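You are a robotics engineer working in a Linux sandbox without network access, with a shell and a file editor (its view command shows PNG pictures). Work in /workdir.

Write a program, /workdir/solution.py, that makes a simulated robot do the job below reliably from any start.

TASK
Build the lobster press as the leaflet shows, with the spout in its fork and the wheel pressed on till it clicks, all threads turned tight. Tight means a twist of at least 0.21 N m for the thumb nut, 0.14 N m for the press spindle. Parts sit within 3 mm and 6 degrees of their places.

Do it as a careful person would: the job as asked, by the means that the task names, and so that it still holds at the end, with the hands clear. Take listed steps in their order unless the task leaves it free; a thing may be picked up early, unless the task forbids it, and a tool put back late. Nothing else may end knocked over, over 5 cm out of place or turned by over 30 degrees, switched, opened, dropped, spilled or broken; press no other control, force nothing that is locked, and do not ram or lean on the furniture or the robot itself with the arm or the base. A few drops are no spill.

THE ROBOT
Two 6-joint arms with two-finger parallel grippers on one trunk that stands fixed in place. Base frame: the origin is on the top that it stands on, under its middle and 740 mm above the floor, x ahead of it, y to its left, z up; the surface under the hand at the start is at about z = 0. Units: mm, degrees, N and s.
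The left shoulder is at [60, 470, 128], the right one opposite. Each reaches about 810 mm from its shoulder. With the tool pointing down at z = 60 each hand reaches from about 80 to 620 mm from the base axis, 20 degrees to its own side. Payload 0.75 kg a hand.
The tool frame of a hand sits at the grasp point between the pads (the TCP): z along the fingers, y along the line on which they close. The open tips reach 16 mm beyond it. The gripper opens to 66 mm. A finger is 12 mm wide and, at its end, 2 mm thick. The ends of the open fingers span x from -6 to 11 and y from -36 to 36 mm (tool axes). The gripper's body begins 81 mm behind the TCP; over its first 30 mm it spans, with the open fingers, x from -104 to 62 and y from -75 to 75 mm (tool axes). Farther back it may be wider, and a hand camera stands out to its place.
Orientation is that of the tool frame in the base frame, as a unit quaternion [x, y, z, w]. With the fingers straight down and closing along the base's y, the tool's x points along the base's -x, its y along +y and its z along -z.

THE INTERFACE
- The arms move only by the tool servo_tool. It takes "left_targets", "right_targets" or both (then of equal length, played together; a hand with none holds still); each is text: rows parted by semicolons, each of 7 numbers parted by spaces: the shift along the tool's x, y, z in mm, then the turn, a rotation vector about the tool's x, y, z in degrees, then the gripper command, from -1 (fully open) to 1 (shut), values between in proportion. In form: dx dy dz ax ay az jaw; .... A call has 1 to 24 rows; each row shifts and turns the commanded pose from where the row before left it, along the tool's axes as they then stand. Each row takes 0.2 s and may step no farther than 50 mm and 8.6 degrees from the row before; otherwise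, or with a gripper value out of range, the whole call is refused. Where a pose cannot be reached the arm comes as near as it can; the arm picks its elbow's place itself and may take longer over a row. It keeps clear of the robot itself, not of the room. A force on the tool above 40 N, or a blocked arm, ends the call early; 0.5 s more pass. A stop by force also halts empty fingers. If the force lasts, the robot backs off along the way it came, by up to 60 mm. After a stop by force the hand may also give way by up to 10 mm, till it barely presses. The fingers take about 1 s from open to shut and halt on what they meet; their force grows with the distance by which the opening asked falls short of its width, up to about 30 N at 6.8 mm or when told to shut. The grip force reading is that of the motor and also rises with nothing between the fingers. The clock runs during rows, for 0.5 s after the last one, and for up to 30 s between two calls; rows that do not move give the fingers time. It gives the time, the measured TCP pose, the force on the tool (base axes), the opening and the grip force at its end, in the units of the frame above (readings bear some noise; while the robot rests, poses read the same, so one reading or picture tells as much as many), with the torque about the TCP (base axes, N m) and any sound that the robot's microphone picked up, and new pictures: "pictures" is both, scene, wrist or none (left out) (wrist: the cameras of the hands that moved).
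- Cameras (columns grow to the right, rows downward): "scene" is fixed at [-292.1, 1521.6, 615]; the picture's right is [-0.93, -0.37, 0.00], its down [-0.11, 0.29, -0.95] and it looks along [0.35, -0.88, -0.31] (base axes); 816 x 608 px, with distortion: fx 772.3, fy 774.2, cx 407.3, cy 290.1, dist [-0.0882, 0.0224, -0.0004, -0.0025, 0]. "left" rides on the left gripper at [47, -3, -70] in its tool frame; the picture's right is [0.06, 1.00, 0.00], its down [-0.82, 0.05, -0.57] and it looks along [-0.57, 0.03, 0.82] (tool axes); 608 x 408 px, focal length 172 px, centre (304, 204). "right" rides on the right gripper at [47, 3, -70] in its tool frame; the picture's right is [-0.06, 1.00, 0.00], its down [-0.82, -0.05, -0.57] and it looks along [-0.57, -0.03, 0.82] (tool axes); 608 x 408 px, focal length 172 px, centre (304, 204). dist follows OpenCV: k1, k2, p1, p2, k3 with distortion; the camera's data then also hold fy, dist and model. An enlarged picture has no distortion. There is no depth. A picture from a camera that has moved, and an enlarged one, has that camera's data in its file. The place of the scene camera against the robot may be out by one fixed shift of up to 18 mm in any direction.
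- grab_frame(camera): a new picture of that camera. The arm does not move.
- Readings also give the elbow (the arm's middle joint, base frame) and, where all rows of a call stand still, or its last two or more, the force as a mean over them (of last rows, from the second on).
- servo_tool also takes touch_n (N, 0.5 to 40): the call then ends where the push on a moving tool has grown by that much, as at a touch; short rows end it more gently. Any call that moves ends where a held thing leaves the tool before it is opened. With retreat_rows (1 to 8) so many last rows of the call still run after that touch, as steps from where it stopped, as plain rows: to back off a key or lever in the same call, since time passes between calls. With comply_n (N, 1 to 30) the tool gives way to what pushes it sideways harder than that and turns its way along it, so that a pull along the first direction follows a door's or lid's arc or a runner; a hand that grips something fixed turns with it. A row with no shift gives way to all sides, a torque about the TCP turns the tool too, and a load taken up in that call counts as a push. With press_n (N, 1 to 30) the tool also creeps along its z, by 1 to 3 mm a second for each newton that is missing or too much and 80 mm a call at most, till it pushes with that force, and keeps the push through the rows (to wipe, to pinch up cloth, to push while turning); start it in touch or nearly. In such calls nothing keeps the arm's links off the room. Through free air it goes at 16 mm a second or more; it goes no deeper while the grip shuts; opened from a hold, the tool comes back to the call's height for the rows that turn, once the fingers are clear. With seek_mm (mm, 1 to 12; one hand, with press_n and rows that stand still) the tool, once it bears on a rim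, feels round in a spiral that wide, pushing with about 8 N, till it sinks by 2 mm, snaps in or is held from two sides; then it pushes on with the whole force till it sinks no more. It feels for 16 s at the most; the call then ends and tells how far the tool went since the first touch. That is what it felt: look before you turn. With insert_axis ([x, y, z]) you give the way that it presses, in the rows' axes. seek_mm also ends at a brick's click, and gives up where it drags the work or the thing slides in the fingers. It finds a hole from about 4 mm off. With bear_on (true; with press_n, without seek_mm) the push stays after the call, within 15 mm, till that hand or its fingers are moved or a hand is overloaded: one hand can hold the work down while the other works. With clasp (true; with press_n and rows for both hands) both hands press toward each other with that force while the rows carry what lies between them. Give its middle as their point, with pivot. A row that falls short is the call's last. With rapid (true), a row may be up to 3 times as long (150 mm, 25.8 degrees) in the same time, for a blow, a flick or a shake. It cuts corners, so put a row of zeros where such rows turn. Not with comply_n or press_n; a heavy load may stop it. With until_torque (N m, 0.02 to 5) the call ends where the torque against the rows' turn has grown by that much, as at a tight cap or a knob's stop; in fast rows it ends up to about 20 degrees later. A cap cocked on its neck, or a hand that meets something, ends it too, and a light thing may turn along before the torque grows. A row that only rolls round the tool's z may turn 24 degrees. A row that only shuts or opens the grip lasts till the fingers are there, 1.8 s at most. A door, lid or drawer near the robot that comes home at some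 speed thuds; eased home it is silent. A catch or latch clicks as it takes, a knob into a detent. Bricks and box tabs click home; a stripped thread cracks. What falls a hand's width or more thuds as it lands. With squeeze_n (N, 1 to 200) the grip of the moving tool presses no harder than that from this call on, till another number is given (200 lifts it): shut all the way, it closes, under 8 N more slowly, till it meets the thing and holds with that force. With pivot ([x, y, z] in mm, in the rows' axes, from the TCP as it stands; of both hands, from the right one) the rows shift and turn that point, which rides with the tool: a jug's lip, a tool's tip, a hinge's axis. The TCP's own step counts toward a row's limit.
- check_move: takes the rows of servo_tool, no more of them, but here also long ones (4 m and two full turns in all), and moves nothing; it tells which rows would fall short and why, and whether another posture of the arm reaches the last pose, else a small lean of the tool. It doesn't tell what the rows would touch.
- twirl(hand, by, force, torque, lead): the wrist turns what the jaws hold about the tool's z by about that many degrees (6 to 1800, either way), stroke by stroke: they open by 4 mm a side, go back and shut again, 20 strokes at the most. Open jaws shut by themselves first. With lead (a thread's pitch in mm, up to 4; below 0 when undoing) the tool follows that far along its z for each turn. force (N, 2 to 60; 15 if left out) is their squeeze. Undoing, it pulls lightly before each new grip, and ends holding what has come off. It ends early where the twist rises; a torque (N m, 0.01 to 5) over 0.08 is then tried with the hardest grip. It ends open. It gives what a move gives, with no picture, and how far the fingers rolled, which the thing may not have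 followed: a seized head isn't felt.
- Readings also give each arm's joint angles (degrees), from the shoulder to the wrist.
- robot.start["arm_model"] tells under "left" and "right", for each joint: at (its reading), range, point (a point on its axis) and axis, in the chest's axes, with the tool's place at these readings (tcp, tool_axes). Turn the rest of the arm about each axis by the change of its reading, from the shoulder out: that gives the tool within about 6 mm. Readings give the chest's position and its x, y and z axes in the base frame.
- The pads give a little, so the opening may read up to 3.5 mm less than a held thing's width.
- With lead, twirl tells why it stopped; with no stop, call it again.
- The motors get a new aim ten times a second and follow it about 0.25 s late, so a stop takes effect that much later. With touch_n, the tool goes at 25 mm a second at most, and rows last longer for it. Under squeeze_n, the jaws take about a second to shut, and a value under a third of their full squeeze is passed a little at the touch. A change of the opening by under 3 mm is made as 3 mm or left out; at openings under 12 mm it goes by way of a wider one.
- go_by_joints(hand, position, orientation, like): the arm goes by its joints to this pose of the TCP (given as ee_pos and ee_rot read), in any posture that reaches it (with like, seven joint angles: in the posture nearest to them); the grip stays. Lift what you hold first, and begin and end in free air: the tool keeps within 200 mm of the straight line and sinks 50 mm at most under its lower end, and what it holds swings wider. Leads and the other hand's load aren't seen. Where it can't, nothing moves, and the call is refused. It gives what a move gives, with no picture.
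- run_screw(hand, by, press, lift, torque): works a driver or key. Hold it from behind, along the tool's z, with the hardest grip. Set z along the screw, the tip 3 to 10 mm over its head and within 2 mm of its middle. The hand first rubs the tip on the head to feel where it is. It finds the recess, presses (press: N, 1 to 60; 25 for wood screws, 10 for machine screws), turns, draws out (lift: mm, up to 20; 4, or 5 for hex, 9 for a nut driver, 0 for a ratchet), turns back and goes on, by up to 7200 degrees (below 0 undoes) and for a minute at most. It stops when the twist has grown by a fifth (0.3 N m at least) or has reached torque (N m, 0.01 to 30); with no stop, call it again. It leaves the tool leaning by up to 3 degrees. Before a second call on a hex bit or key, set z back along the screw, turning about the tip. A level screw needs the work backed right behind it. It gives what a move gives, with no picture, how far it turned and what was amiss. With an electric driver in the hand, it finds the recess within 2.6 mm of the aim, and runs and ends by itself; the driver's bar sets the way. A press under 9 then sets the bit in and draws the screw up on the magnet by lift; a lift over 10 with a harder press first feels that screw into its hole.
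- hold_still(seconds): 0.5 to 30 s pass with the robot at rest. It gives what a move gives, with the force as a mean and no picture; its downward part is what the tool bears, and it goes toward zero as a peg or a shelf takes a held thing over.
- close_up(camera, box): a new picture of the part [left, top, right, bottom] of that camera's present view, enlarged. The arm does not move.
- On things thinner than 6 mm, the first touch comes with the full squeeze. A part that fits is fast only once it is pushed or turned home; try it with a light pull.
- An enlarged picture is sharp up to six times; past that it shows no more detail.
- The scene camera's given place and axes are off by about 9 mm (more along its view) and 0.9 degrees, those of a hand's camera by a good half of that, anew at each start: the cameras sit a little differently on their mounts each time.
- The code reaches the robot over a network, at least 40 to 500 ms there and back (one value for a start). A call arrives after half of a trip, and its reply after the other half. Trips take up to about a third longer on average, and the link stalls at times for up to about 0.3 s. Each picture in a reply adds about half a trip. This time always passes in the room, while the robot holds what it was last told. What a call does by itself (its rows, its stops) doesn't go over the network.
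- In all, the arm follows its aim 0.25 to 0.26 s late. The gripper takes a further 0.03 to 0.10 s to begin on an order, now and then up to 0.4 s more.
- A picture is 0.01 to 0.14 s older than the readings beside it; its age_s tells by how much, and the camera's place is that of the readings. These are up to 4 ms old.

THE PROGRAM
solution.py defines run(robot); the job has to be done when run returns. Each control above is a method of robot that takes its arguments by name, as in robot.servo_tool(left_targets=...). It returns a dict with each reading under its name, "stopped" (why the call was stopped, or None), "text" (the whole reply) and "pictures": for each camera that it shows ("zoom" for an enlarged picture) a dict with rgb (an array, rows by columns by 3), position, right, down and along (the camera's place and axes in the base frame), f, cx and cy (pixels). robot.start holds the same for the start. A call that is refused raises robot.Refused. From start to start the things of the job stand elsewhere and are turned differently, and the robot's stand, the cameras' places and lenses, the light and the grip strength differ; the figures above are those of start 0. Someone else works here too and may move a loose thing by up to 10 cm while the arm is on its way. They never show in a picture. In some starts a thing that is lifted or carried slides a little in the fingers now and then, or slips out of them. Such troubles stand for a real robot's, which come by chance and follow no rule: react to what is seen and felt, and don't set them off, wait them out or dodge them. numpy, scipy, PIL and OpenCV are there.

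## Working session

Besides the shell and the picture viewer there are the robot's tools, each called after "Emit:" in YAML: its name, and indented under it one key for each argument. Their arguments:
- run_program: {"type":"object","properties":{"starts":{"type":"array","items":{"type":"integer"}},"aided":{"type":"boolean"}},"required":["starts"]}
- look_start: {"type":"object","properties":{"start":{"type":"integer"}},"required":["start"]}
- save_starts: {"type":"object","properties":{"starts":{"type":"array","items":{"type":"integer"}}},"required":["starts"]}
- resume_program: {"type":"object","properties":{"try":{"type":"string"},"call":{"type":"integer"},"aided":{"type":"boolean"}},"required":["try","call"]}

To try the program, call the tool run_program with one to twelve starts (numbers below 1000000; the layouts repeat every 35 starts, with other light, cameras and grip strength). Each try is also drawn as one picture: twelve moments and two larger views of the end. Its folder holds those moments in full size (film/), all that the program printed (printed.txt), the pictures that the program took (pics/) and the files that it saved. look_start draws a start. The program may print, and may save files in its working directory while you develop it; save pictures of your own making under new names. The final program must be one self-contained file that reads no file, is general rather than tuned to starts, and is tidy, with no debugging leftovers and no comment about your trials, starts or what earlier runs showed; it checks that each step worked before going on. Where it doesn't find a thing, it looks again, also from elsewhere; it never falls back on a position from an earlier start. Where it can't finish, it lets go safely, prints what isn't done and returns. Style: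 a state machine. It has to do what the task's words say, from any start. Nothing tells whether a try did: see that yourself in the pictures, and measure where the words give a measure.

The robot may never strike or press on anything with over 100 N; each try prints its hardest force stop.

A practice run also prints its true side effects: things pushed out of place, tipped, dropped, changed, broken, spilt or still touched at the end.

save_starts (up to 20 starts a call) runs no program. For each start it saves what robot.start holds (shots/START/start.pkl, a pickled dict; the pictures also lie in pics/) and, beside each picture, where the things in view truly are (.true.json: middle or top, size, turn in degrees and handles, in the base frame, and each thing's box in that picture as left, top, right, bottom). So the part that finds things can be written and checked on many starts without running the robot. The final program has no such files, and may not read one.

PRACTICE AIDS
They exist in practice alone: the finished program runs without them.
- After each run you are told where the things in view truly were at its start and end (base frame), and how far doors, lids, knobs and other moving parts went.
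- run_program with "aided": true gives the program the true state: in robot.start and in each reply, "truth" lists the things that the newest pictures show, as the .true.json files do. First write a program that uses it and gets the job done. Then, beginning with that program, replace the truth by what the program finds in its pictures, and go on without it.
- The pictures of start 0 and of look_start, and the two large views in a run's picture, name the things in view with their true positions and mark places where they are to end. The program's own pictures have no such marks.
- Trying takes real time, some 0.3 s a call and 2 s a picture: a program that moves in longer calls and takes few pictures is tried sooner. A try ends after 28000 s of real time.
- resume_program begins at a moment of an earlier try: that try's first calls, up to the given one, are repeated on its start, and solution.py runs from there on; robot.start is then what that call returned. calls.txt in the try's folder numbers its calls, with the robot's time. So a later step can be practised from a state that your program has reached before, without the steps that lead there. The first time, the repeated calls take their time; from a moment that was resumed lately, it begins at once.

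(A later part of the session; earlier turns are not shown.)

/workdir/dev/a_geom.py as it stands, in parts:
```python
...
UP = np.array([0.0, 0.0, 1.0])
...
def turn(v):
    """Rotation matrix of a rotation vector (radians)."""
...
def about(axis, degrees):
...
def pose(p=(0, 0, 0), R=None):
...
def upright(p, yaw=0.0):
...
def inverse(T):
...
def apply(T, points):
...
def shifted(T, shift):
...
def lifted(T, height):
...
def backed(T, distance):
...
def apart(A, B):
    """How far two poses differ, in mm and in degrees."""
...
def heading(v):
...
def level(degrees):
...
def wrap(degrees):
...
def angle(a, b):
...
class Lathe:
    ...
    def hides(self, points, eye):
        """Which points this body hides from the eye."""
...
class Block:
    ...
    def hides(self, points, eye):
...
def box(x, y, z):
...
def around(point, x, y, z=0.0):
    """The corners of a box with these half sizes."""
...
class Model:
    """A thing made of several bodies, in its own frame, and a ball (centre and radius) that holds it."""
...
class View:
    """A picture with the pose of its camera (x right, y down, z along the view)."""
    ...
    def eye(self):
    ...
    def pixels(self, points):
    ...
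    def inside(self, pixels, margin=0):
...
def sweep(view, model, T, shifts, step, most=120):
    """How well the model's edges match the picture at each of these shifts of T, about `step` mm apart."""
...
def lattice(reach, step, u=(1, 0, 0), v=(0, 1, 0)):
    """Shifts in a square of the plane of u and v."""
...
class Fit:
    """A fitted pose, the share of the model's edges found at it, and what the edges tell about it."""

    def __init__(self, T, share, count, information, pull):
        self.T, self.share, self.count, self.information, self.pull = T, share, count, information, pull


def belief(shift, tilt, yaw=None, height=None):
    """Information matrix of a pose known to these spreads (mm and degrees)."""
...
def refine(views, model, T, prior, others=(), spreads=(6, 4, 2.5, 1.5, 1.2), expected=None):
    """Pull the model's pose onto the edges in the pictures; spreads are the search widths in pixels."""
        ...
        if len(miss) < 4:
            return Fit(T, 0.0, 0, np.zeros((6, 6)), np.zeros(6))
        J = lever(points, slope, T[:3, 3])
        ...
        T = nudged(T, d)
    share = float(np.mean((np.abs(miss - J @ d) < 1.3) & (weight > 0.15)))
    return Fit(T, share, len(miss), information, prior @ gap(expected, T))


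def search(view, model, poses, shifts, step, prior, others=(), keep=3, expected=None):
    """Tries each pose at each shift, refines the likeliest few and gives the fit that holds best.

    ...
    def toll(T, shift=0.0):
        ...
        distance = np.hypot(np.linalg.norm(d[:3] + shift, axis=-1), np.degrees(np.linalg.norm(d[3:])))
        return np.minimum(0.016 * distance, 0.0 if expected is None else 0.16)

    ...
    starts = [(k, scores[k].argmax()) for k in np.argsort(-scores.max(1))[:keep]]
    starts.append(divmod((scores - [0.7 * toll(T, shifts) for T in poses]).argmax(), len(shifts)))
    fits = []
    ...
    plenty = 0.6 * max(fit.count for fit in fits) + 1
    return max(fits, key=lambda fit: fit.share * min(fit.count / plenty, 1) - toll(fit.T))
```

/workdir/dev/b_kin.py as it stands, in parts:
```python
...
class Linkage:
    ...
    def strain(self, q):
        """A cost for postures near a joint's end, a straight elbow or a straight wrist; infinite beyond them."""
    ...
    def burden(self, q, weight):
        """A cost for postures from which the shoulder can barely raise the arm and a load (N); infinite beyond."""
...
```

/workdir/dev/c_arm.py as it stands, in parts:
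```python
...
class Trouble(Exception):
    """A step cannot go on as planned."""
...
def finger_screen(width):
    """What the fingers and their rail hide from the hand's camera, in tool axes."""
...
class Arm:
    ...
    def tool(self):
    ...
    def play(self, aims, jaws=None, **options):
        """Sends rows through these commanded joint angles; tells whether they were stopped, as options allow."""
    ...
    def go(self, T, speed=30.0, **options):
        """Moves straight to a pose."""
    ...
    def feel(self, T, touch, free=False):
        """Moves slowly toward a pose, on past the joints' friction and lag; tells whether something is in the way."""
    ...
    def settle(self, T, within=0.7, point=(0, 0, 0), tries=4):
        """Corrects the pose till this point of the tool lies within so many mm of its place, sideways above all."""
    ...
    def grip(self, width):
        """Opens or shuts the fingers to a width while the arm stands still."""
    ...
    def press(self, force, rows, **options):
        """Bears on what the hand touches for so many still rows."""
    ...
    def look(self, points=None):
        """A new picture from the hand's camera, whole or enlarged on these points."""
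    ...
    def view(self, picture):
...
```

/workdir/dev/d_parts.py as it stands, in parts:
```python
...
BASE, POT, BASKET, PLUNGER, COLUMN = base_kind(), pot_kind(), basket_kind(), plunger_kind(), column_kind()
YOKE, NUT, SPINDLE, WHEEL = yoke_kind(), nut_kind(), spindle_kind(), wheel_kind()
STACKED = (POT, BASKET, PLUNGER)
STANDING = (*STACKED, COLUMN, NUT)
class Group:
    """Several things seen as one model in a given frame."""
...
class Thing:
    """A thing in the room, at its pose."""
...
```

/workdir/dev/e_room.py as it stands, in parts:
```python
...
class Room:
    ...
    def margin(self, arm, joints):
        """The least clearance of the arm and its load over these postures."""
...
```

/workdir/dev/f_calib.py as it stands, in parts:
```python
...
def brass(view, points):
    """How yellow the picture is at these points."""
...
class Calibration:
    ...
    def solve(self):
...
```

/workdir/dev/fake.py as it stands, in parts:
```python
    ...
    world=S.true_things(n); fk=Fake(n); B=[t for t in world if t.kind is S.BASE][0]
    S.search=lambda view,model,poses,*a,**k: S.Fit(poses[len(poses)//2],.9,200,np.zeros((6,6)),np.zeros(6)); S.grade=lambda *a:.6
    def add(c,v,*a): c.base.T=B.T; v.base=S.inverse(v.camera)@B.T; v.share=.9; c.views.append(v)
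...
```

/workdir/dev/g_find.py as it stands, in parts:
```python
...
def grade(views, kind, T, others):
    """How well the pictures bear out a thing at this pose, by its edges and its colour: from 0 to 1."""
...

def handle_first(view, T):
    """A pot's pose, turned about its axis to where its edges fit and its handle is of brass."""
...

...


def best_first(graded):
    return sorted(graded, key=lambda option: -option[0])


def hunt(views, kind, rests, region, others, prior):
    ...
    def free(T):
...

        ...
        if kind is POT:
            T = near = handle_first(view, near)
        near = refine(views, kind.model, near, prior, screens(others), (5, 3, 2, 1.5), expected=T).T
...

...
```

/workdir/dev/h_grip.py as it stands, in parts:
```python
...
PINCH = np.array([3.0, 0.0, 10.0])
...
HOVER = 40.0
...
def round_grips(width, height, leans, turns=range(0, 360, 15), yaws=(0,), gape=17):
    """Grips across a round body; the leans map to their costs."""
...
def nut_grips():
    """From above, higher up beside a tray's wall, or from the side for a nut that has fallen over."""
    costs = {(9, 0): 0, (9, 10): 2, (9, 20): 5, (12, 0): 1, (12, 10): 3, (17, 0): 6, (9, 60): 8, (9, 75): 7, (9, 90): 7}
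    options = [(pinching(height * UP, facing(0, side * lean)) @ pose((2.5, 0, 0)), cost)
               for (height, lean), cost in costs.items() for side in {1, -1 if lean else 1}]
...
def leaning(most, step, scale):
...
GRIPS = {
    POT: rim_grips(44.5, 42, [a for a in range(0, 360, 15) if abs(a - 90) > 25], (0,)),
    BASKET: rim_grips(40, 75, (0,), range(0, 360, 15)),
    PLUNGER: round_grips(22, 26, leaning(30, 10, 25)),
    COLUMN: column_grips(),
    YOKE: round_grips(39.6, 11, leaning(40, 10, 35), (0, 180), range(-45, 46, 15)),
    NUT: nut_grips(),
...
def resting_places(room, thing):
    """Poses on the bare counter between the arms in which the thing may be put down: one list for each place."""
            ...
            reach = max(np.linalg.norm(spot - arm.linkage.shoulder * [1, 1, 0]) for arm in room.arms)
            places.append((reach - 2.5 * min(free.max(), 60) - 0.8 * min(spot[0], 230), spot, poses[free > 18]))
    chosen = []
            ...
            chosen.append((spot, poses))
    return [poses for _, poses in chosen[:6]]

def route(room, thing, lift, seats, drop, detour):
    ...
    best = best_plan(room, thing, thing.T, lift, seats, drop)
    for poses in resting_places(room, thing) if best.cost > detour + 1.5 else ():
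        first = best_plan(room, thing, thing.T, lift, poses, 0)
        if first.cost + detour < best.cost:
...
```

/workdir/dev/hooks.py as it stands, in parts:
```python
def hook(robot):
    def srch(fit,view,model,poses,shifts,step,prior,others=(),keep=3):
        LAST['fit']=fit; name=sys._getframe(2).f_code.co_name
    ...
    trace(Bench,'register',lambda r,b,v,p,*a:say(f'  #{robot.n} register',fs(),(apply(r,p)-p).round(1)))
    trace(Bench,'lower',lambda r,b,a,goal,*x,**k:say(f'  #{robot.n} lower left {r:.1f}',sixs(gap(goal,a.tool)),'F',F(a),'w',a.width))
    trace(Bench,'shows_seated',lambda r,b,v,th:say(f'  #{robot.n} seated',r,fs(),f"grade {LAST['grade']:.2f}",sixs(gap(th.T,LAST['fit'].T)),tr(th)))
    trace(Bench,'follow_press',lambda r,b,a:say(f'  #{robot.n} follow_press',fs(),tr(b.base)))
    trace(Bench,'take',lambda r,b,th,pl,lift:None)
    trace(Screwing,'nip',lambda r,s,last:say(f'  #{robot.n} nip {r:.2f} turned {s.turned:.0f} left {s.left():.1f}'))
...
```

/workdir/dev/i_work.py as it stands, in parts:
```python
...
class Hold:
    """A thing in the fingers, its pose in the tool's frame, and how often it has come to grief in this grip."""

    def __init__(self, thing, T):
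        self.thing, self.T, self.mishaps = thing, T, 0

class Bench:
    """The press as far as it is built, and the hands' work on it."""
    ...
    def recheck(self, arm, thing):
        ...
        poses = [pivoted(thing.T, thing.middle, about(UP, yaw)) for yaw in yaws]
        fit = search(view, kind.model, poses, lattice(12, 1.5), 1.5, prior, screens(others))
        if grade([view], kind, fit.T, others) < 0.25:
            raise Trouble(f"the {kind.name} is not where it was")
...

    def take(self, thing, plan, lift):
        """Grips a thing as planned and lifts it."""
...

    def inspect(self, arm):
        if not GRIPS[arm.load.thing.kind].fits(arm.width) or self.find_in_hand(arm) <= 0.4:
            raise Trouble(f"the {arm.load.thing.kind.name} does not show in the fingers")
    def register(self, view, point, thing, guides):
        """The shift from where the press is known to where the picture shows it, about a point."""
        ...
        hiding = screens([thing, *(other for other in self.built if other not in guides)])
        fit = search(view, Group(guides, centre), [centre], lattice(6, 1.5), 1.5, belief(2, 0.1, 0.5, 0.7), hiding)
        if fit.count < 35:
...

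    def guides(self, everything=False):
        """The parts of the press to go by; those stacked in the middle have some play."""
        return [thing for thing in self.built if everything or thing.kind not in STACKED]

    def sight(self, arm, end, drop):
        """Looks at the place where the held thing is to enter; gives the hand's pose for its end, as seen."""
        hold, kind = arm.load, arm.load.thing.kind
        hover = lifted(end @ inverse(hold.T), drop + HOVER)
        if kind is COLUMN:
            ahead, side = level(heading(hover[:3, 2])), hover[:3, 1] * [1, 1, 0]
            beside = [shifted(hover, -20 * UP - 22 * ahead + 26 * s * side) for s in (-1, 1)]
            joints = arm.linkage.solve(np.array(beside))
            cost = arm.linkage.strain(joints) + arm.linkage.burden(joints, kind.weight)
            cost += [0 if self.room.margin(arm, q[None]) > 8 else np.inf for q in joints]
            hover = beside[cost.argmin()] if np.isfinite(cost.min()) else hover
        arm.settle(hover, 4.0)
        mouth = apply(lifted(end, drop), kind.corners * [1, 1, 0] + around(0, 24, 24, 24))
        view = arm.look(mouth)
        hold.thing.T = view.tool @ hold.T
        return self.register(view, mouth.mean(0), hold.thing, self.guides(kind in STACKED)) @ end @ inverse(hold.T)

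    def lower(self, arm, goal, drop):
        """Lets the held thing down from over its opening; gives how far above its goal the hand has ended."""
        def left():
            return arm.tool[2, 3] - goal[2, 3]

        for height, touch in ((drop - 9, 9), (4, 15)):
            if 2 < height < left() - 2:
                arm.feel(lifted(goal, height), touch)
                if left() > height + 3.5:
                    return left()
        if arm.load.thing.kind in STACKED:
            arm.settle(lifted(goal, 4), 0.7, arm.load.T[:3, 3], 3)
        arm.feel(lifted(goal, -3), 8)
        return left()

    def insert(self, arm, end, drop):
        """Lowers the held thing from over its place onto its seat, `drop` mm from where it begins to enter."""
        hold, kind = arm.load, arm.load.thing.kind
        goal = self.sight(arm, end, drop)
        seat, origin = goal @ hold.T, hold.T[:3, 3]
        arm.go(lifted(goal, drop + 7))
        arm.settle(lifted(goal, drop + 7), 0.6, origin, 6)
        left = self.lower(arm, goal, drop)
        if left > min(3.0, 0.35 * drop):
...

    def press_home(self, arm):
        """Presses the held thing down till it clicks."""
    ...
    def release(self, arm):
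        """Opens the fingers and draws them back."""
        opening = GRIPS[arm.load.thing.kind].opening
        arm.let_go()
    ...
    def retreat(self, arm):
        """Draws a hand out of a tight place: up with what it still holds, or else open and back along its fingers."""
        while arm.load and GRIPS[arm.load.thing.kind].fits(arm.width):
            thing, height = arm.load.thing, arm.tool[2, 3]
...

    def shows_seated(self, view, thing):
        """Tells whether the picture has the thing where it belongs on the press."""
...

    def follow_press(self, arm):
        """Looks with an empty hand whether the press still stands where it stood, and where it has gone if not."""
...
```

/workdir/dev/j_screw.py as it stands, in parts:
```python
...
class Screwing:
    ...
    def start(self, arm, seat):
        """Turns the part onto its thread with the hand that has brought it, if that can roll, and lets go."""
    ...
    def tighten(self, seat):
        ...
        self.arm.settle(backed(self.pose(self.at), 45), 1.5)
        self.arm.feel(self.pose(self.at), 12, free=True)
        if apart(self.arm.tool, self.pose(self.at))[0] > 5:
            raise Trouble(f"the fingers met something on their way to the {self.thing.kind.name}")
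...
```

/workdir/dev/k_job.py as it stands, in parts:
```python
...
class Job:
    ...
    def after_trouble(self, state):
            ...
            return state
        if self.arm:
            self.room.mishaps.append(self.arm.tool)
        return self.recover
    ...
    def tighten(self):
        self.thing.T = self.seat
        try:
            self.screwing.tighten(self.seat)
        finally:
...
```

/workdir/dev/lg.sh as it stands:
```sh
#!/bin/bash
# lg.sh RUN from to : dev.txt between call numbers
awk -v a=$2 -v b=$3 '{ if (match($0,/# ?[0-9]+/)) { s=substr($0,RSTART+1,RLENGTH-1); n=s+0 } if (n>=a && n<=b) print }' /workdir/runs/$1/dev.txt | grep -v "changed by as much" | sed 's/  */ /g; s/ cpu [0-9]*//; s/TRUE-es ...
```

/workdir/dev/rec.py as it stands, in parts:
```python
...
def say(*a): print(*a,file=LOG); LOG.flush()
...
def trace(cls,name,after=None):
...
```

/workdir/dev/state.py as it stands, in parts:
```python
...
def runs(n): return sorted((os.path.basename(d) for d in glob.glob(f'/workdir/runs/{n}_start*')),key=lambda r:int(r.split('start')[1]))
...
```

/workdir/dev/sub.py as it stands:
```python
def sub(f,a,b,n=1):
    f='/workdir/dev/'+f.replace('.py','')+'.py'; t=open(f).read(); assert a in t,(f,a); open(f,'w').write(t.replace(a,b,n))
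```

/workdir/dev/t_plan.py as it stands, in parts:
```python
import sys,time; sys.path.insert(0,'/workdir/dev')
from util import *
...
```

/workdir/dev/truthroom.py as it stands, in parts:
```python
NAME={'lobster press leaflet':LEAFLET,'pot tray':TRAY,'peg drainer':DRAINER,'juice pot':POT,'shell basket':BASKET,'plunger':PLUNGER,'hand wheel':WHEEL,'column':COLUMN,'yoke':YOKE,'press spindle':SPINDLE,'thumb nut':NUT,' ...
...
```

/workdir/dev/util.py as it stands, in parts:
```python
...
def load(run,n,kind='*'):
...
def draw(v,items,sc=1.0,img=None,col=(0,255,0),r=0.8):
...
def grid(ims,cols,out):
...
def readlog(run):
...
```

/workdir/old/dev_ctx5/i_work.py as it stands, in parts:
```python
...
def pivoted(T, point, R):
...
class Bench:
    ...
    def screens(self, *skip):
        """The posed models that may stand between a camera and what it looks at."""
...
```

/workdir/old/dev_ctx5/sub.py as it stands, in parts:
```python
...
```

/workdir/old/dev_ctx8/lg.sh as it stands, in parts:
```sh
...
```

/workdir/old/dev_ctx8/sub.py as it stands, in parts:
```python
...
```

```bash
cd /workdir; python3 - <<'E'
import sys; sys.path.insert(0,'/workdir/dev')
from sub import sub
sub('h_grip','''    costs = {(9, 0): 0, (9, 10): 2, (9, 20): 5, (12, 0): 1, (12, 10): 3, (17, 0): 6, (9, 60): 8, (9, 75): 7, (9, 90): 7}
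''','''    costs = {(9, 0): 0, (9, 10): 2, (9, 20): 5, (11, 30): 9, (11, 42): 11, (12, 0): 1, (12, 10): 3, (17, 0): 6,
             (9, 60): 8, (9, 75): 7, (9, 90): 7}
''')
sub('h_grip','chosen[:6]]','chosen[:18]]')
sub('h_grip','''    for poses in resting_places(room, thing) if best.cost > detour + 1.5 else ():
        first''','''    for tried, poses in enumerate(resting_places(room, thing) if best.cost > detour + 1.5 else ()):
        if tried > 5 and best.cost < detour + 7:
            break
        first''')
sub('h_grip','''reach - 2.5 * min(free.max(), 60) - 0.8 * min(spot[0], 230)''','''reach - 2.5 * min(free.max(), 60) - 1.5 * min(spot[0], 230)''')
# ---- pot yaw
s=open('/workdir/dev/g_find.py').read(); i=s.index('def handle_first'); j=s.index('def best_first')
s=s[:i]+'''def handle_first(view, T, span):
    """A pot's pose, turned about its axis by up to `span` degrees to where its brass handle shows, if it does."""
    top = np.array(box((-3.5, 0, 3.5), (52, 57, 62, 67), (58,)), float)
    beside = np.array(box((-13, 13), (55, 61, 67), (54,)), float)

    def merit(U):
        points = apply(U, top)
        hidden = [model.hides(apply(inverse(S), points), apply(inverse(S), view.eye)) for model, S in view.screens]
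        if np.mean(view.inside(view.pixels(points)) & ~np.any(hidden, axis=0)) < 0.5:
            return -1.0
        shine = min(brass(view, points), 0.9) - 0.4 * np.clip(brass(view, apply(U, beside)), 0, 0.9)
        return 0.5 * shine + sweep(view, POT_ENDS, U, np.zeros((1, 3)), 2)[0]

    marks = {yaw: merit(T @ upright((0, 0, 0), yaw)) for yaw in range(-span, span + 1, 2)}
    yaw = max(marks, key=marks.get)
    return T @ upright((0, 0, 0), yaw) if marks[yaw] > max(0.25, marks[0] + 0.03) else T


'''+s[j:]
s=s.replace('handle_first(view, near)','handle_first(view, near, 180)')
open('/workdir/dev/g_find.py','w').write(s)
sub('d_parts','STACKED = (','POT_ENDS = Model(*POT.model.shapes[1:])\nSTACKED = (')
E
python3 dev/t_plan.py 6-8 31 9 11; cat > dev/t_hand.py <<'E'
# replay logged in-hand / recheck views:  t_hand.py RUN kind...
import sys,re; sys.path.insert(0,'/workdir/dev')
from state import *
KN={k.name:k for k in GRIPS}; TN={v.name:k for k,v in NAME.items()}
def fits(run):
    out=[]
    with open(f'/workdir/runs/{run}/fits.pkl','rb') as f:
        while 1:
            try: out.append(pickle.load(f))
            except EOFError: return out
def view_of(log,f):
    p=dict(list(log[f['n']][2]['pictures'].values())[0]); p['rgb']=cv2.imdecode(np.frombuffer(p['rgb'],np.uint8),1) if isinstance(p['rgb'],bytes) else p['rgb']
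    v=View(p,f['camera']); v.tool=f['tool']; v.screens=[(finger_screen(f['width']),f['tool'])]; return v
def true(log,n,kind,T):
    c=[t for t in log[n][2].get('truth',[]) if t['name']==TN[kind.name]]
    return min(c,key=lambda t:np.linalg.norm(apply(T,kind.middle)-t['centre']),default=None)
if __name__=='__main__':
  for r in runs(sys.argv[1]):
    log=readlog(r); out=[]
    for f in fits(r):
        if f['kind']=='pot' and f['name'] in('recheck','find_in_hand'):
            v=view_of(log,f); t=true(log,f['n'],POT,f['T'])
            if t is None: continue
            e=lambda T:wrap(heading(T[:3,0])-t['yaw']); res=[]
            for d in (-14,0,12):
                T=handle_first(v,f['T']@upright((0,0,0),d),30); T=refine([v],POT.model,T,belief(3,4),(),(4,2.5,1.5,1.2)).T; res.append(e(T))
            out.append(f"{f['n']}{f['name'][0]} {e(f['T']):.0f}>"+'/'.join(f'{x:.0f}' for x in res))
    print(r,' '.join(out))
E
python3 dev/t_hand.py 036
```

```text
31 3s nut r2.8/10>10h9 |nut r9.2/30>30h12
9 12s nut r3.9/0>0h12@ l0.9/0>0h9 |nut r8.3/10>10h9@ l5.8/20>20h10
11 4s nut r2.6/10>10h9 |nut r5.8/10>10h9@ l3.0/10>10h9
036_start0 56r -0>-0/-0/-0 65f -1>-14/-1/11 67f -1>-14/-1/10 82f -1>-14/-1/10
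036_start5 53r -0>-0/-0/-0 61f -1>-1/-1/-1 64f -1>-1/-1/-1 73f -1>-1/-1/-1
036_start12 56r -0>-0/-0/-0 66f -0>-0/-0/-0 68f -0>-0/-0/-0 83f -1>-1/-1/-1
036_start13 62r -8>-0/-0/-0 69f -8>0/0/0 71f -7>0/0/0 93f -7>0/0/0 95f -8>3/3/3 104r -1>0/0/0 113f 9>-0/-0/-0 113f 8>-1/-1/-1 116f 9>-2/-2/-2 132f 9>-2/-2/-2
036_start14 52r 1>1/1/1 60f 1>1/1/1 62f 0>0/0/0 74f 1>1/1/1
036_start17 57r -0>-0/-0/-0 67f 1>-1/-1/-1 69f -1>-1/-1/-1 86f -1>-1/-1/-1
036_start22 52r 1>1/1/1 58f 0>-13/0/12 60f 1>-12/1/13 74f 2>-11/2/14
036_start26 52r 0>1/1/1 58f 0>-12/0/12 60f 0>-12/0/12 73f 0>-13/0/12
```

```bash
cd /workdir; cat > /tmp/e3.py <<'E'
import sys; sys.path.insert(0,'/workdir/dev')
from sub import sub
W='i_work'
sub(W,'''    """A thing in the fingers, its pose in the tool's frame, and how often it has come to grief in this grip."""

    def __init__(self, thing, T):
        self.thing, self.T, self.mishaps = thing, T, 0''','''    """A thing in the fingers, its pose in the tool's frame, and how often it has come to grief in this grip."""

    def __init__(self, thing, grips, T):
        self.thing, self.grips, self.T, self.mishaps = thing, grips, T, 0''')
sub(W,'''        fit = search(view, kind.model, poses, lattice(12, 1.5), 1.5, prior, screens(others))
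        if grade''','''        fit = search(view, kind.model, poses, lattice(12, 1.5), 1.5, prior, screens(others), expected=thing.T)
        if kind is POT:
            fit = refine([view], kind.model, handle_first(view, fit.T, 30), prior, screens(others), (4, 2.5, 1.2))
        if grade''')
s=open('/workdir/dev/i_work.py').read()
def cut(a,b,new):
    global s
    i=s.index(a); j=s.index(b,i); s=s[:i]+new+s[j:]
cut('    def take(','    def inspect(','''    def pinch(self, arm, grips, goal, name):
        """Shuts the fingers at a pose, and again a little higher or lower if they hold a little too much or little."""
        for _ in range(4):
            if arm.feel(goal, 10, free=True) and apart(arm.tool, goal)[0] > 5:
                raise Trouble(f"the fingers met something on their way to the {name}")
            arm.settle(goal, 0.9, PINCH, 3)
            before = arm.tool
            arm.grip(0)
            if grips.fits(arm.width):
                return before
            if arm.width < 1 or abs(arm.width - grips.width) > 7:
                break
            goal = backed(goal, np.copysign(2.0, arm.width - grips.width))
            arm.grip(grips.opening)
        raise Trouble(f"the fingers missed the {name}")

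    def take(self, thing, plan, lift):
        """Grips a thing as planned and lifts it."""
        arm, goal = plan.arm, thing.T @ plan.grip
        arm.grip(plan.grips.opening)
        arm.go(backed(goal, 32))
        arm.settle(backed(goal, 32), 1.5)
        held = inverse(self.pinch(arm, plan.grips, goal, thing.kind.name)) @ thing.T
        arm.load = Hold(thing, plan.grips, shifted(held, (inverse(plan.grip) - held)[:3, 3] * [0, 1, 0]))
        clear = lifted(arm.tool, lift)
        if arm.feel(clear, 16, free=True) and arm.tool[2, 3] < clear[2, 3] - 12:
            raise Trouble(f"the {thing.kind.name} is stuck")
        self.inspect(arm)

    def find_in_hand(self, arm, others=()):
        """Finds how the held thing sits in the fingers; gives the share of its edges that show."""
        hold, kind = arm.load, arm.load.thing.kind
        hold.thing.T = arm.tool @ hold.T
        view, others = arm.look(hold.thing.surroundings), screens(others)
        end_on = kind is NUT and angle(hold.T[:3, 2], -UP) < 30
        expected, prior, best = view.tool @ hold.T, belief(3, 0.5 if end_on else 4), None
        for reach, rolls, tips in ((4, range(-6, 7, 3), range(-8, 9, 4)), (15, (-4, 0, 4), range(-35, 36, 5))):
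            turns = [np.eye(3)] if end_on else [turn(np.radians([a, b, 0])) for a in rolls for b in tips]
            poses = [view.tool @ pivoted(hold.T, PINCH, R) for R in turns]
            step = max(1.0, reach / 8)
            shifts = lattice(reach, step, view.tool[:3, 0], view.tool[:3, 2])
            fit = search(view, kind.model, poses, shifts, 1.5 * step, prior, others, expected=expected)
            if best is None or fit.share > best.share + 0.1:
                best = fit
            if best.share > 0.65:
                break
        if kind is POT:
            best = refine([view], kind.model, handle_first(view, best.T, 16), prior, others, (2.5, 1.5, 1.2))
        if best.share > 0.4:
            hold.T, hold.thing.T = inverse(view.tool) @ best.T, best.T
        return best.share

''')
s=s.replace("if not GRIPS[arm.load.thing.kind].fits(arm.width) or","if not arm.load.grips.fits(arm.width) or").replace("while arm.load and GRIPS[arm.load.thing.kind].fits(arm.width)","while arm.load and arm.load.grips.fits(arm.width)").replace("opening = GRIPS[arm.load.thing.kind].opening","opening = arm.load.grips.opening")
cut('        fit = search(view, Group(guides, centre)','    def guides(','''        fit = search(view, Group(guides, centre), [centre], lattice(6, 1.5), 1.5, belief(1.5, 0.1, 0.5, 0.7), hiding,
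                     expected=centre)
        if fit.share < 0.35 and fit.count > 110:
            raise Trouble("the press does not show where it stood")
        return fit.T @ inverse(centre) if fit.share > 0.45 and fit.count > 35 else np.eye(4)

''')
cut('    def sight(','    def press_home(','''    def sight(self, arm, end, drop):
        """Looks at the place where the held thing is to enter; gives the thing's end as seen, first over the opening
        that takes it and then on the base's own axis."""
        hold, kind = arm.load, arm.load.thing.kind
        hover = lifted(end @ inverse(hold.T), drop + HOVER)
        if kind in (COLUMN, YOKE):
            back = 22 * level(heading(hover[:3, 2])) if kind is COLUMN else 0
            side = 26 * hover[:3, 1] * [1, 1, 0] if kind is COLUMN else 32 * end[:3, 1]
            beside = [shifted(hover, -20 * UP - back + s * side) for s in (-1, 1)]
            joints = arm.linkage.solve(np.array(beside))
            cost = arm.linkage.strain(joints) + arm.linkage.burden(joints, kind.weight)
            cost += [0 if self.room.margin(arm, q[None]) > 8 else np.inf for q in joints]
            hover = beside[cost.argmin()] if np.isfinite(cost.min()) else hover
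        arm.settle(hover, 4.0)
        mouth = apply(lifted(end, drop), kind.corners * [1, 1, 0] + around(0, 24, 24, 24))
        view = arm.look(mouth)
        hold.thing.T = view.tool @ hold.T
        seat = self.register(view, mouth.mean(0), hold.thing, self.guides()) @ end
        if kind in STACKED[1:]:
            return self.register(view, mouth.mean(0), hold.thing, self.built) @ end, seat
        return seat, seat

    def lower(self, arm, goal, drop):
        """Lets the held thing down from over its opening; gives how far above its goal the hand has ended."""
        for height, touch in ((drop - 9, 9), (4, 12), (-5, 7)):
            useful = height < 0 or 2 < height < arm.tool[2, 3] - goal[2, 3] - 3
            if useful and arm.feel(lifted(goal, height), touch):
                break
        return arm.tool[2, 3] - goal[2, 3]

    def centre(self, arm, seat):
        """Sets a held thing that has some play down anew till it stands over its seat."""
        foot = arm.load.T[:3, 3]
        for _ in range(4):
            miss = (seat[:3, 3] - apply(arm.tool, foot)) * [1, 1, 0]
            if np.linalg.norm(miss) < 1.1:
                return
            goal = shifted(arm.tool, miss)
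            arm.settle(lifted(goal, 3), 0.7, foot, 4)
            arm.feel(lifted(goal, -2), 6)

    def insert(self, arm, end, drop):
        """Lowers the held thing from over its place onto its seat, `drop` mm from where it begins to enter."""
        hold, kind = arm.load, arm.load.thing.kind
        entry, seat = self.sight(arm, end, drop)
        goal, foot = entry @ inverse(hold.T), hold.T[:3, 3]
        arm.go(lifted(goal, drop + 7))
        arm.settle(lifted(goal, drop + 7), 0.6, foot, 6)
        left = self.lower(arm, goal, drop)
        if left > min(4.0, 0.3 * drop):
            arm.press(8, 3, seek_mm=6, insert_axis=[float(v) for v in -arm.tool[2, :3]])
            goal = shifted(goal, (apply(arm.tool, foot) - apply(goal, foot)) * [1, 1, 0])
            left = self.lower(arm, goal, drop)
        if left > min(4.5, 0.75 * drop):
            raise Trouble(f"the {kind.name} does not go down onto its seat")
        if kind in (*STACKED, COLUMN, YOKE) and self.find_in_hand(arm, self.built) > 0.55:
            if hold.thing.T[2, 3] > seat[2, 3] + 4.5 or hold.thing.tilt > 5:
                raise Trouble(f"the {kind.name} has given way in the fingers")
        if kind in STACKED:
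            self.centre(arm, seat)

''')
cut('    def shows_seated(','    def follow_press(','''    def shows_seated(self, view, thing, within):
        """Tells whether the picture has the thing so near to where it belongs on the press."""
        seat = self.register(view, thing.middle, thing, self.guides()) @ thing.T
        fit = search(view, thing.kind.model, [seat], lattice(5, 1), 1.5, belief(3, 1, 3, 1.5), screens(self.built))
        shift, degrees = apart(seat, fit.T)
        return shift < within and degrees < 5 and grade([view], thing.kind, fit.T, self.built) > 0.25

''')
s=s.replace('''    def guides(self, everything=False):
        """The parts of the press to go by; those stacked in the middle have some play."""
        return [thing for thing in self.built if everything or thing.kind not in STACKED]''','''    def guides(self):
        """The parts of the press to go by; those stacked in the middle have some play."""
        return [thing for thing in self.built if thing.kind not in STACKED]''')
open('/workdir/dev/i_work.py','w').write(s)
sub('j_screw','''        self.arm.feel(self.pose(self.at), 12, free=True)
        if apart(self.arm.tool, self.pose(self.at))[0] > 5:''','''        if self.arm.feel(self.pose(self.at), 10, free=True) and apart(self.arm.tool, self.pose(self.at))[0] > 4:''')
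sub('k_job','''        thing.T = self.seat
        if not (self.fast or bench.shows_seated(self.arm.look(thing.surroundings), thing) or any(
                bench.shows_seated(view, thing)''','''        thing.T, within = self.seat, 2.4 if thing.kind in STACKED and self.doubts < 2 else 3.0
        if not (self.fast or bench.shows_seated(self.arm.look(thing.surroundings), thing, within) or any(
                bench.shows_seated(view, thing, within)''')
sub('k_job','''        if self.arm:
            self.room.mishaps.append(self.arm.tool)''','''        if state == self.take:
            self.room.mishaps.append(self.thing.T @ self.plan.grip)
        elif self.arm:
            self.room.mishaps.append(self.arm.tool)''')
sub('hooks',"def srch(fit,view,model,poses,shifts,step,prior,others=(),keep=3):","def srch(fit,view,model,poses,shifts,step,prior,others=(),keep=3,expected=None):")
sub('hooks',"lambda r,b,v,th:say(f'  #{robot.n} seated'","lambda r,b,v,th,w:say(f'  #{robot.n} seated'")
sub('hooks',"    trace(Bench,'take',lambda r,b,th,pl,lift:None)","    trace(Bench,'centre',lambda r,b,a,seat:say(f'  #{robot.n} centred',(apply(a.tool,a.load.T[:3,3])-seat[:3,3]).round(1)))")
E
python3 /tmp/e3.py; cat > dev/t_hand2.py <<'E'
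import sys,re; sys.path.insert(0,'/workdir/dev')
from t_hand import *
class A: pass
for r in runs(sys.argv[1]):
    log=readlog(r); out=[]; txt=open(f'/workdir/runs/{r}/dev.txt').read(); F={f['n']:f for f in fits(r) if f['name']=='find_in_hand'}; cnt=0
    for m in re.finditer(r'#(\d+) in hand w ([\d.]+) share ([\d.]+)/\d+ moved \[([^\]]+)\] TRUE-est \[([^\]]+)\] tilt (\d+)/(\d+)',txt):
        n=int(m[1]); f=F[n]; kind=KN[f['kind']]
        if len(sys.argv)>2 and kind.name not in sys.argv[2:]: continue
        d=np.array(m[4].split(),float); d[3:]=np.radians(d[3:]); v=view_of(log,f); t=true(log,n,kind,f['T'])
        if log[n][2]['tag']=='carry' and 'lower left' in txt[max(m.start()-200,0):m.start()].split('\n')[-2]: continue
        new=inverse(f['tool'])@f['T']; old=pose(new[:3,3]-d[:3],turn(-d[3:])@new[:3,:3])
        a=A(); a.tool=f['tool']; a.look=lambda p:v; a.load=Hold(Thing(kind,f['T']),None,old); sh=Bench.find_in_hand(None,a); th=a.load.thing; cnt+=1
        ch=apart(th.T,f['T'])
        if ch[0]>1.2 or abs(th.tilt-t['tilt'])>2.2 or sh<.55: out.append(f"{n}{kind.name[:3]} sh{m[3]}>{sh:.2f} t{t['tilt']}:{m[7]}>{th.tilt:.0f} e{np.array(m[5].split(),float).round().astype(int).tolist()}>{(t['centre']-th.middle).round().astype(int).tolist()}".replace(', ',','))
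    print(r,cnt,' | '.join(out),flush=True)
E
time python3 dev/t_hand2.py 036
```

```text
036_start0 26 296yok sh0.66>0.58 t0:5>9 e[4,4,5]>[3,4,-1]
036_start5 26 179col sh0.77>0.78 t2:3>2 e[4,-2,-1]>[4,-2,1] | 503spi sh0.70>0.69 t89:87>87 e[0,0,0]>[0,0,0]
036_start12 22 232yok sh0.44>0.31 t1:8>10 e[-4,1,2]>[14,-8,9]
036_start13 27 95pot sh0.65>0.72 t2:7>6 e[-7,-3,0]>[-7,-4,0] | 113pot sh0.70>0.65 t1:13>1 e[3,-1,12]>[-5,0,2] | 116pot sh0.70>0.68 t12:2>1 e[-2,-4,12]>[-1,-5,12] | 185bas sh0.78>0.81 t2:3>2 e[-3,-2,2]>[-2,-2,1] | 286col sh0.98>0.97 t0:1>0 e[-3,-1,1]>[-3,-1,0]
036_start14 23 429nut sh0.72>0.72 t4:0>0 e[-1,-1,2]>[-1,-1,2] | 431nut sh0.67>0.67 t4:0>0 e[-2,0,2]>[-1,0,2]
036_start17 28 67pot sh0.68>0.68 t1:1>0 e[-4,5,3]>[-3,5,2] | 99bas sh0.72>0.69 t0:9>1 e[-2,10,5]>[-6,3,2] | 101bas sh0.82>0.77 t9:3>2 e[-11,0,0]>[-12,2,4]
036_start22 14 
036_start26 18 
real	0m46.829s
user	0m56.610s
sys	0m0.439s
```

```bash
cd /workdir; python3 - <<'E'
import sys,glob; sys.path.insert(0,'/workdir/dev')
from util import *
F=[glob.glob(f'/workdir/runs/036_start{s}/fit/{n:03d}*.jpg')[0] for s,n in ((13,116),(17,101),(0,296),(12,232))]
grid([cv2.resize(cv2.imread(f),None,fx=.9,fy=.9,interpolation=cv2.INTER_AREA) for f in F],2,'/workdir/v/a.png')
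E
dev/lg.sh 036_start13 113 133 140 | grep -v TROUB;  dev/lg.sh 036_start12 222 234 140; dev/lg.sh 036_start0 288 298 140
```

```text
 #113 in hand w 4.1 share 0.70/148 moved [5.7 1.6 11.7 -2.0 13.4 -3.4] T [ 3.4 -0.7 12.1] tilt 1/13
CARRY pot #113 t 246
RECOVER pot #114 t 250
CARRY pot #114 t 250
 #116 in hand w 4.1 share 0.70/147 moved [-1.5 -1.2 -0.1 1.7 -1.6 -1.2] T [-1.9 -4.2 12.4] tilt 12/2
 #119 register share 0.98/118 [0.4 1. 0.5]
 #131 lower left -5.1 [-0.3 0.1 -5.1 0.2 -0.4 0.3] F [ 0.8 4.2 -0.4] w 3.6
 #132 in hand w 3.6 share 0.69/140 moved [4.7 -0.5 -1.0 -0.2 2.6 -2.1] T [-0.8 -5. 12.5] tilt 10/3
FASTEN pot #132 t 269
CHOOSE yoke #223 t 346
 route 2.4 right direct lean 30->30
TAKE yoke #223 t 346
 #226 recheck share 0.85/307 grade 0.70 T [-2.5 -0.8 1. ] tilt 0/0
 #232 in hand w 38.1 share 0.44/202 moved [1.4 -0.3 -0.5 3.0 -7.5 -1.4] T [-3.6 0.9 1.6] tilt 1/8
CARRY yoke #232 t 360
SET_DOWN yoke #232 t 360
 #234 in hand w 38.1 share 0.84/162 moved [-0.3 -0.8 -0.6 -4.8 7.5 -5.2] T [-2.7 -0.5 1.3] tilt 8/8
 #288 recheck share 0.77/294 grade 0.61 T [1.7 3.3 0.7] tilt 0/1
 #296 in hand w 38.1 share 0.66/183 moved [-0.1 -0.3 6.2 -3.8 4.9 4.6] T [3.7 4.2 5.1] tilt 0/5
CARRY yoke #296 t 523
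 #298 in hand w 37.8 share 0.90/193 moved [0.1 -0.4 -6.6 -0.5 -4.4 2.2] T [-0.3 1.4 0. ] tilt 6/6
```

View /workdir/v/a.png

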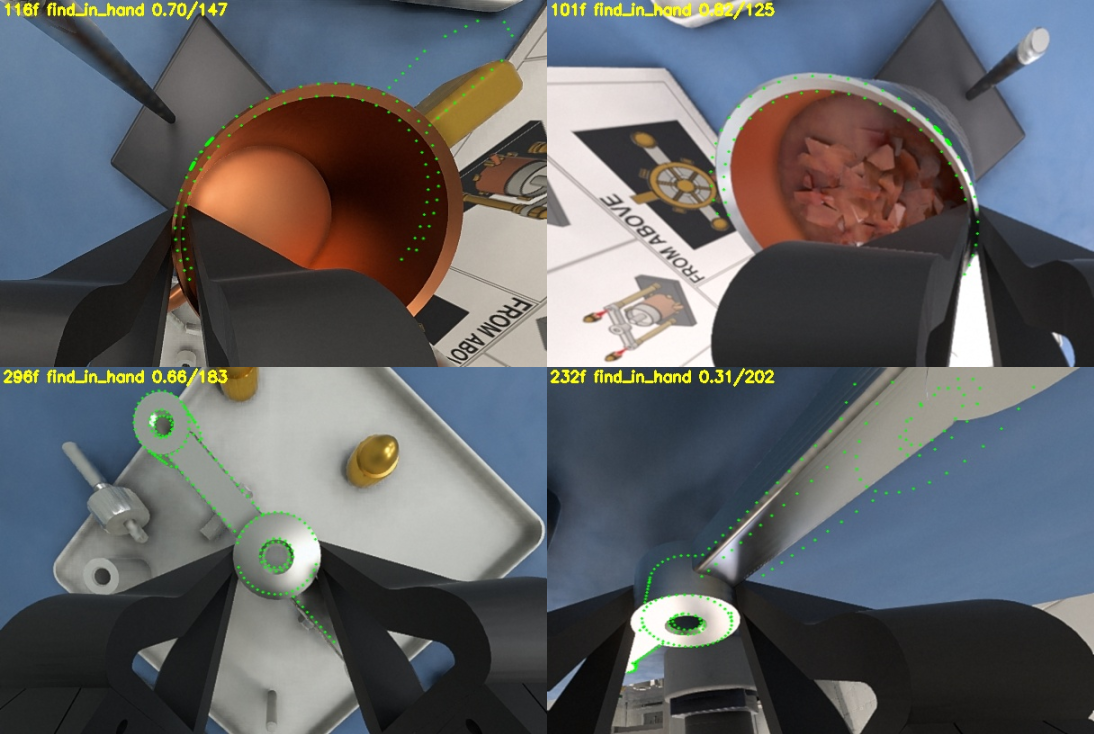

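```bash
cd /workdir; python3 - <<'E'
import sys; sys.path.insert(0,'/workdir/dev')
from sub import sub
sub('a_geom','''    """A fitted pose, the share of the model's edges found at it, and what the edges tell about it."""

    def __init__(self, T, share, count, information, pull):
        self.T, self.share, self.count, self.information, self.pull = T, share, count, information, pull
''','''    """A fitted pose, how clearly each of the model's edge points is found at it, and what they tell about it."""

    def __init__(self, T, found, information, pull):
        self.T, self.count, self.information, self.pull = T, len(found), information, pull
        self.share, self.clarity = (float(np.sum(marks) / max(len(found), 1)) for marks in (found > 0.15, found))
''')
sub('a_geom','Fit(T, 0.0, 0, np.zeros((6, 6))','Fit(T, np.zeros(0), np.zeros((6, 6))')
sub('a_geom','''    share = float(np.mean((np.abs(miss - J @ d) < 1.3) & (weight > 0.15)))
    return Fit(T, share, len(miss), information,''','''    return Fit(T, weight * (np.abs(miss - J @ d) < 1.3), information,''')
sub('a_geom','fit.share * min(fit.count / plenty, 1) - toll(fit.T))','fit.clarity * min(fit.count / plenty, 1) - toll(fit.T))')
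sub('a_geom','np.minimum(0.016 * distance, 0.0 if expected is None else 0.16)','np.minimum(0.007 * distance, 0.0 if expected is None else 0.08)')
sub('a_geom','[0.7 * toll(T, shifts) for','[1.5 * toll(T, shifts) for')
sub('fake','S.Fit(poses[len(poses)//2],.9,200,','S.Fit(poses[len(poses)//2],np.ones(200),')
sub('i_work','''            turns = [np.eye(3)] if end_on else [turn(np.radians([a, b, 0])) for a in rolls for b in tips]
''','''            axis = 1.7 * hold.T[:3, 2] if kind is YOKE else np.array([1, 0, 0])
            turns = [np.eye(3)] if end_on else [about((0, 1, 0), b) @ turn(axis * np.radians(a))
                                                for a in rolls for b in tips]
''')
sub('i_work','(15, (-4, 0, 4), range','(15, range(-8, 9, 4), range')
sub('i_work','fit.share > best.share + 0.1:','fit.clarity > best.clarity + 0.05:')
sub('i_work','''        if best.share > 0.4:
''','''        if best.share > 0.5:
''')
sub('i_work','self.find_in_hand(arm) <= 0.4','self.find_in_hand(arm) < 0.3')
sub('h_grip','''YOKE: round_grips(39.6, 11, leaning(40, 10, 35), (0, 180)''','''YOKE: round_grips(39.6, 11, {**leaning(40, 10, 35), 30: 1.7, 40: 2.5}, (0, 180)''')
E
time python3 dev/t_hand2.py 036
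```

```text
036_start0 26 296yok sh0.66>0.90 t0:5>1 e[4,4,5]>[2,3,-1]
036_start5 26 179col sh0.77>0.78 t2:3>2 e[4,-2,-1]>[4,-2,1] | 503spi sh0.70>0.69 t89:87>87 e[0,0,0]>[0,0,0]
036_start12 22 232yok sh0.44>0.31 t1:8>10 e[-4,1,2]>[14,-8,9]
036_start13 27 95pot sh0.65>0.70 t2:7>7 e[-7,-3,0]>[-8,-4,-2] | 113pot sh0.70>0.75 t1:13>1 e[3,-1,12]>[-5,1,2] | 116pot sh0.70>0.68 t12:2>1 e[-2,-4,12]>[-1,-5,12] | 185bas sh0.78>0.81 t2:3>2 e[-3,-2,2]>[-2,-2,1]
036_start14 23 429nut sh0.72>0.72 t4:0>0 e[-1,-1,2]>[-1,-1,2] | 431nut sh0.67>0.67 t4:0>0 e[-2,0,2]>[-1,0,2]
036_start17 28 99bas sh0.72>0.59 t0:9>10 e[-2,10,5]>[-3,10,-1] | 101bas sh0.82>0.79 t9:3>5 e[-11,0,0]>[-10,-1,-1]
036_start22 14 
036_start26 18 247yok sh0.62>0.90 t7:6>7 e[1,1,-1]>[1,-1,-1]
real	0m40.740s
user	0m50.764s
sys	0m0.368s
```

```bash
cd /workdir; cat > /tmp/t3.py <<'E'
import sys,re; sys.path.insert(0,'/workdir/dev')
from t_hand import *
import a_geom
class A: pass
ims=[]
for r,n in (('036_start17',99),('036_start13',116),('036_start17',101),('036_start13',95)):
    log=readlog(r); txt=open(f'/workdir/runs/{r}/dev.txt').read(); F={f['n']:f for f in fits(r) if f['name']=='find_in_hand'}
    m=re.search(rf'#({n}) in hand w ([\d.]+) share ([\d.]+)/\d+ moved \[([^\]]+)\]',txt); f=F[n]; kind=KN[f['kind']]
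    d=np.array(m[4].split(),float); d[3:]=np.radians(d[3:]); v=view_of(log,f); t=true(log,n,kind,f['T'])
    new=inverse(f['tool'])@f['T']; old=pose(new[:3,3]-d[:3],turn(-d[3:])@new[:3,:3]); ex=f['tool']@old
    R0=a_geom.refine; L=[]
    def rf(*a,**k):
        x=R0(*a,**k); L.append(x); return x
    a_geom.refine=rf
    a=A(); a.tool=f['tool']; a.look=lambda p:v; a.load=Hold(Thing(kind,f['T']),None,old); sh=Bench.find_in_hand(None,a); a_geom.refine=R0
    print(r,n,'true tilt',t['tilt'])
    for x in L: th=Thing(kind,x.T); print(f'   {x.share:.2f} {x.clarity:.2f} {x.count} g{grade([v],kind,x.T,[]):.2f} d{np.hypot(*apart(ex,x.T)):.0f} t{th.tilt:.0f}',(t['centre']-th.middle).round())
    if n in (99,116):
      for T in (ex,a.load.thing.T): ims.append(draw(v,[(kind.model,T)]))
grid([cv2.resize(i,None,fx=.9,fy=.9,interpolation=cv2.INTER_AREA) for i in ims[:2]],2,'/workdir/v/a.png')
E
python3 /tmp/t3.py
```

```text
036_start17 99 true tilt 0
   0.42 0.35 125 g0.49 d18 t9 [-4. 11.  1.]
   0.43 0.35 128 g0.40 d18 t9 [-4. 12.  1.]
   0.59 0.50 127 g0.40 d17 t10 [-3. 10. -1.]
   0.57 0.35 135 g0.41 d3 t1 [-7.  4.  3.]
   0.67 0.55 123 g0.43 d21 t11 [-5. 12. -1.]
   0.47 0.39 124 g0.36 d17 t9 [-2. 10.  1.]
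   0.69 0.43 135 g0.42 d3 t1 [-6.  3.  2.]
   0.59 0.36 135 g0.41 d3 t1 [-7.  4.  3.]
036_start13 116 true tilt 12
   0.64 0.52 140 g0.58 d11 t8 [-4. -8. 16.]
   0.55 0.41 97 g0.44 d2 t2 [-2. -5. 12.]
   0.71 0.53 148 g0.54 d3 t2 [-2. -4. 12.]
   0.69 0.54 144 g0.56 d1 t1 [-2. -5. 12.]
036_start17 101 true tilt 9
   0.79 0.70 126 g0.68 d9 t5 [-10.  -1.  -1.]
   0.56 0.48 63 g0.47 d7 t2 [-13.   3.   5.]
   0.73 0.61 135 g0.65 d17 t8 [-8.  6.  5.]
036_start13 95 true tilt 2
   0.66 0.54 140 g0.50 d10 t7 [-7. -3. -2.]
   0.49 0.34 138 g0.36 d3 t2 [-4. -0.  3.]
   0.58 0.40 134 g0.33 d3 t2 [-5.  0.  2.]
```

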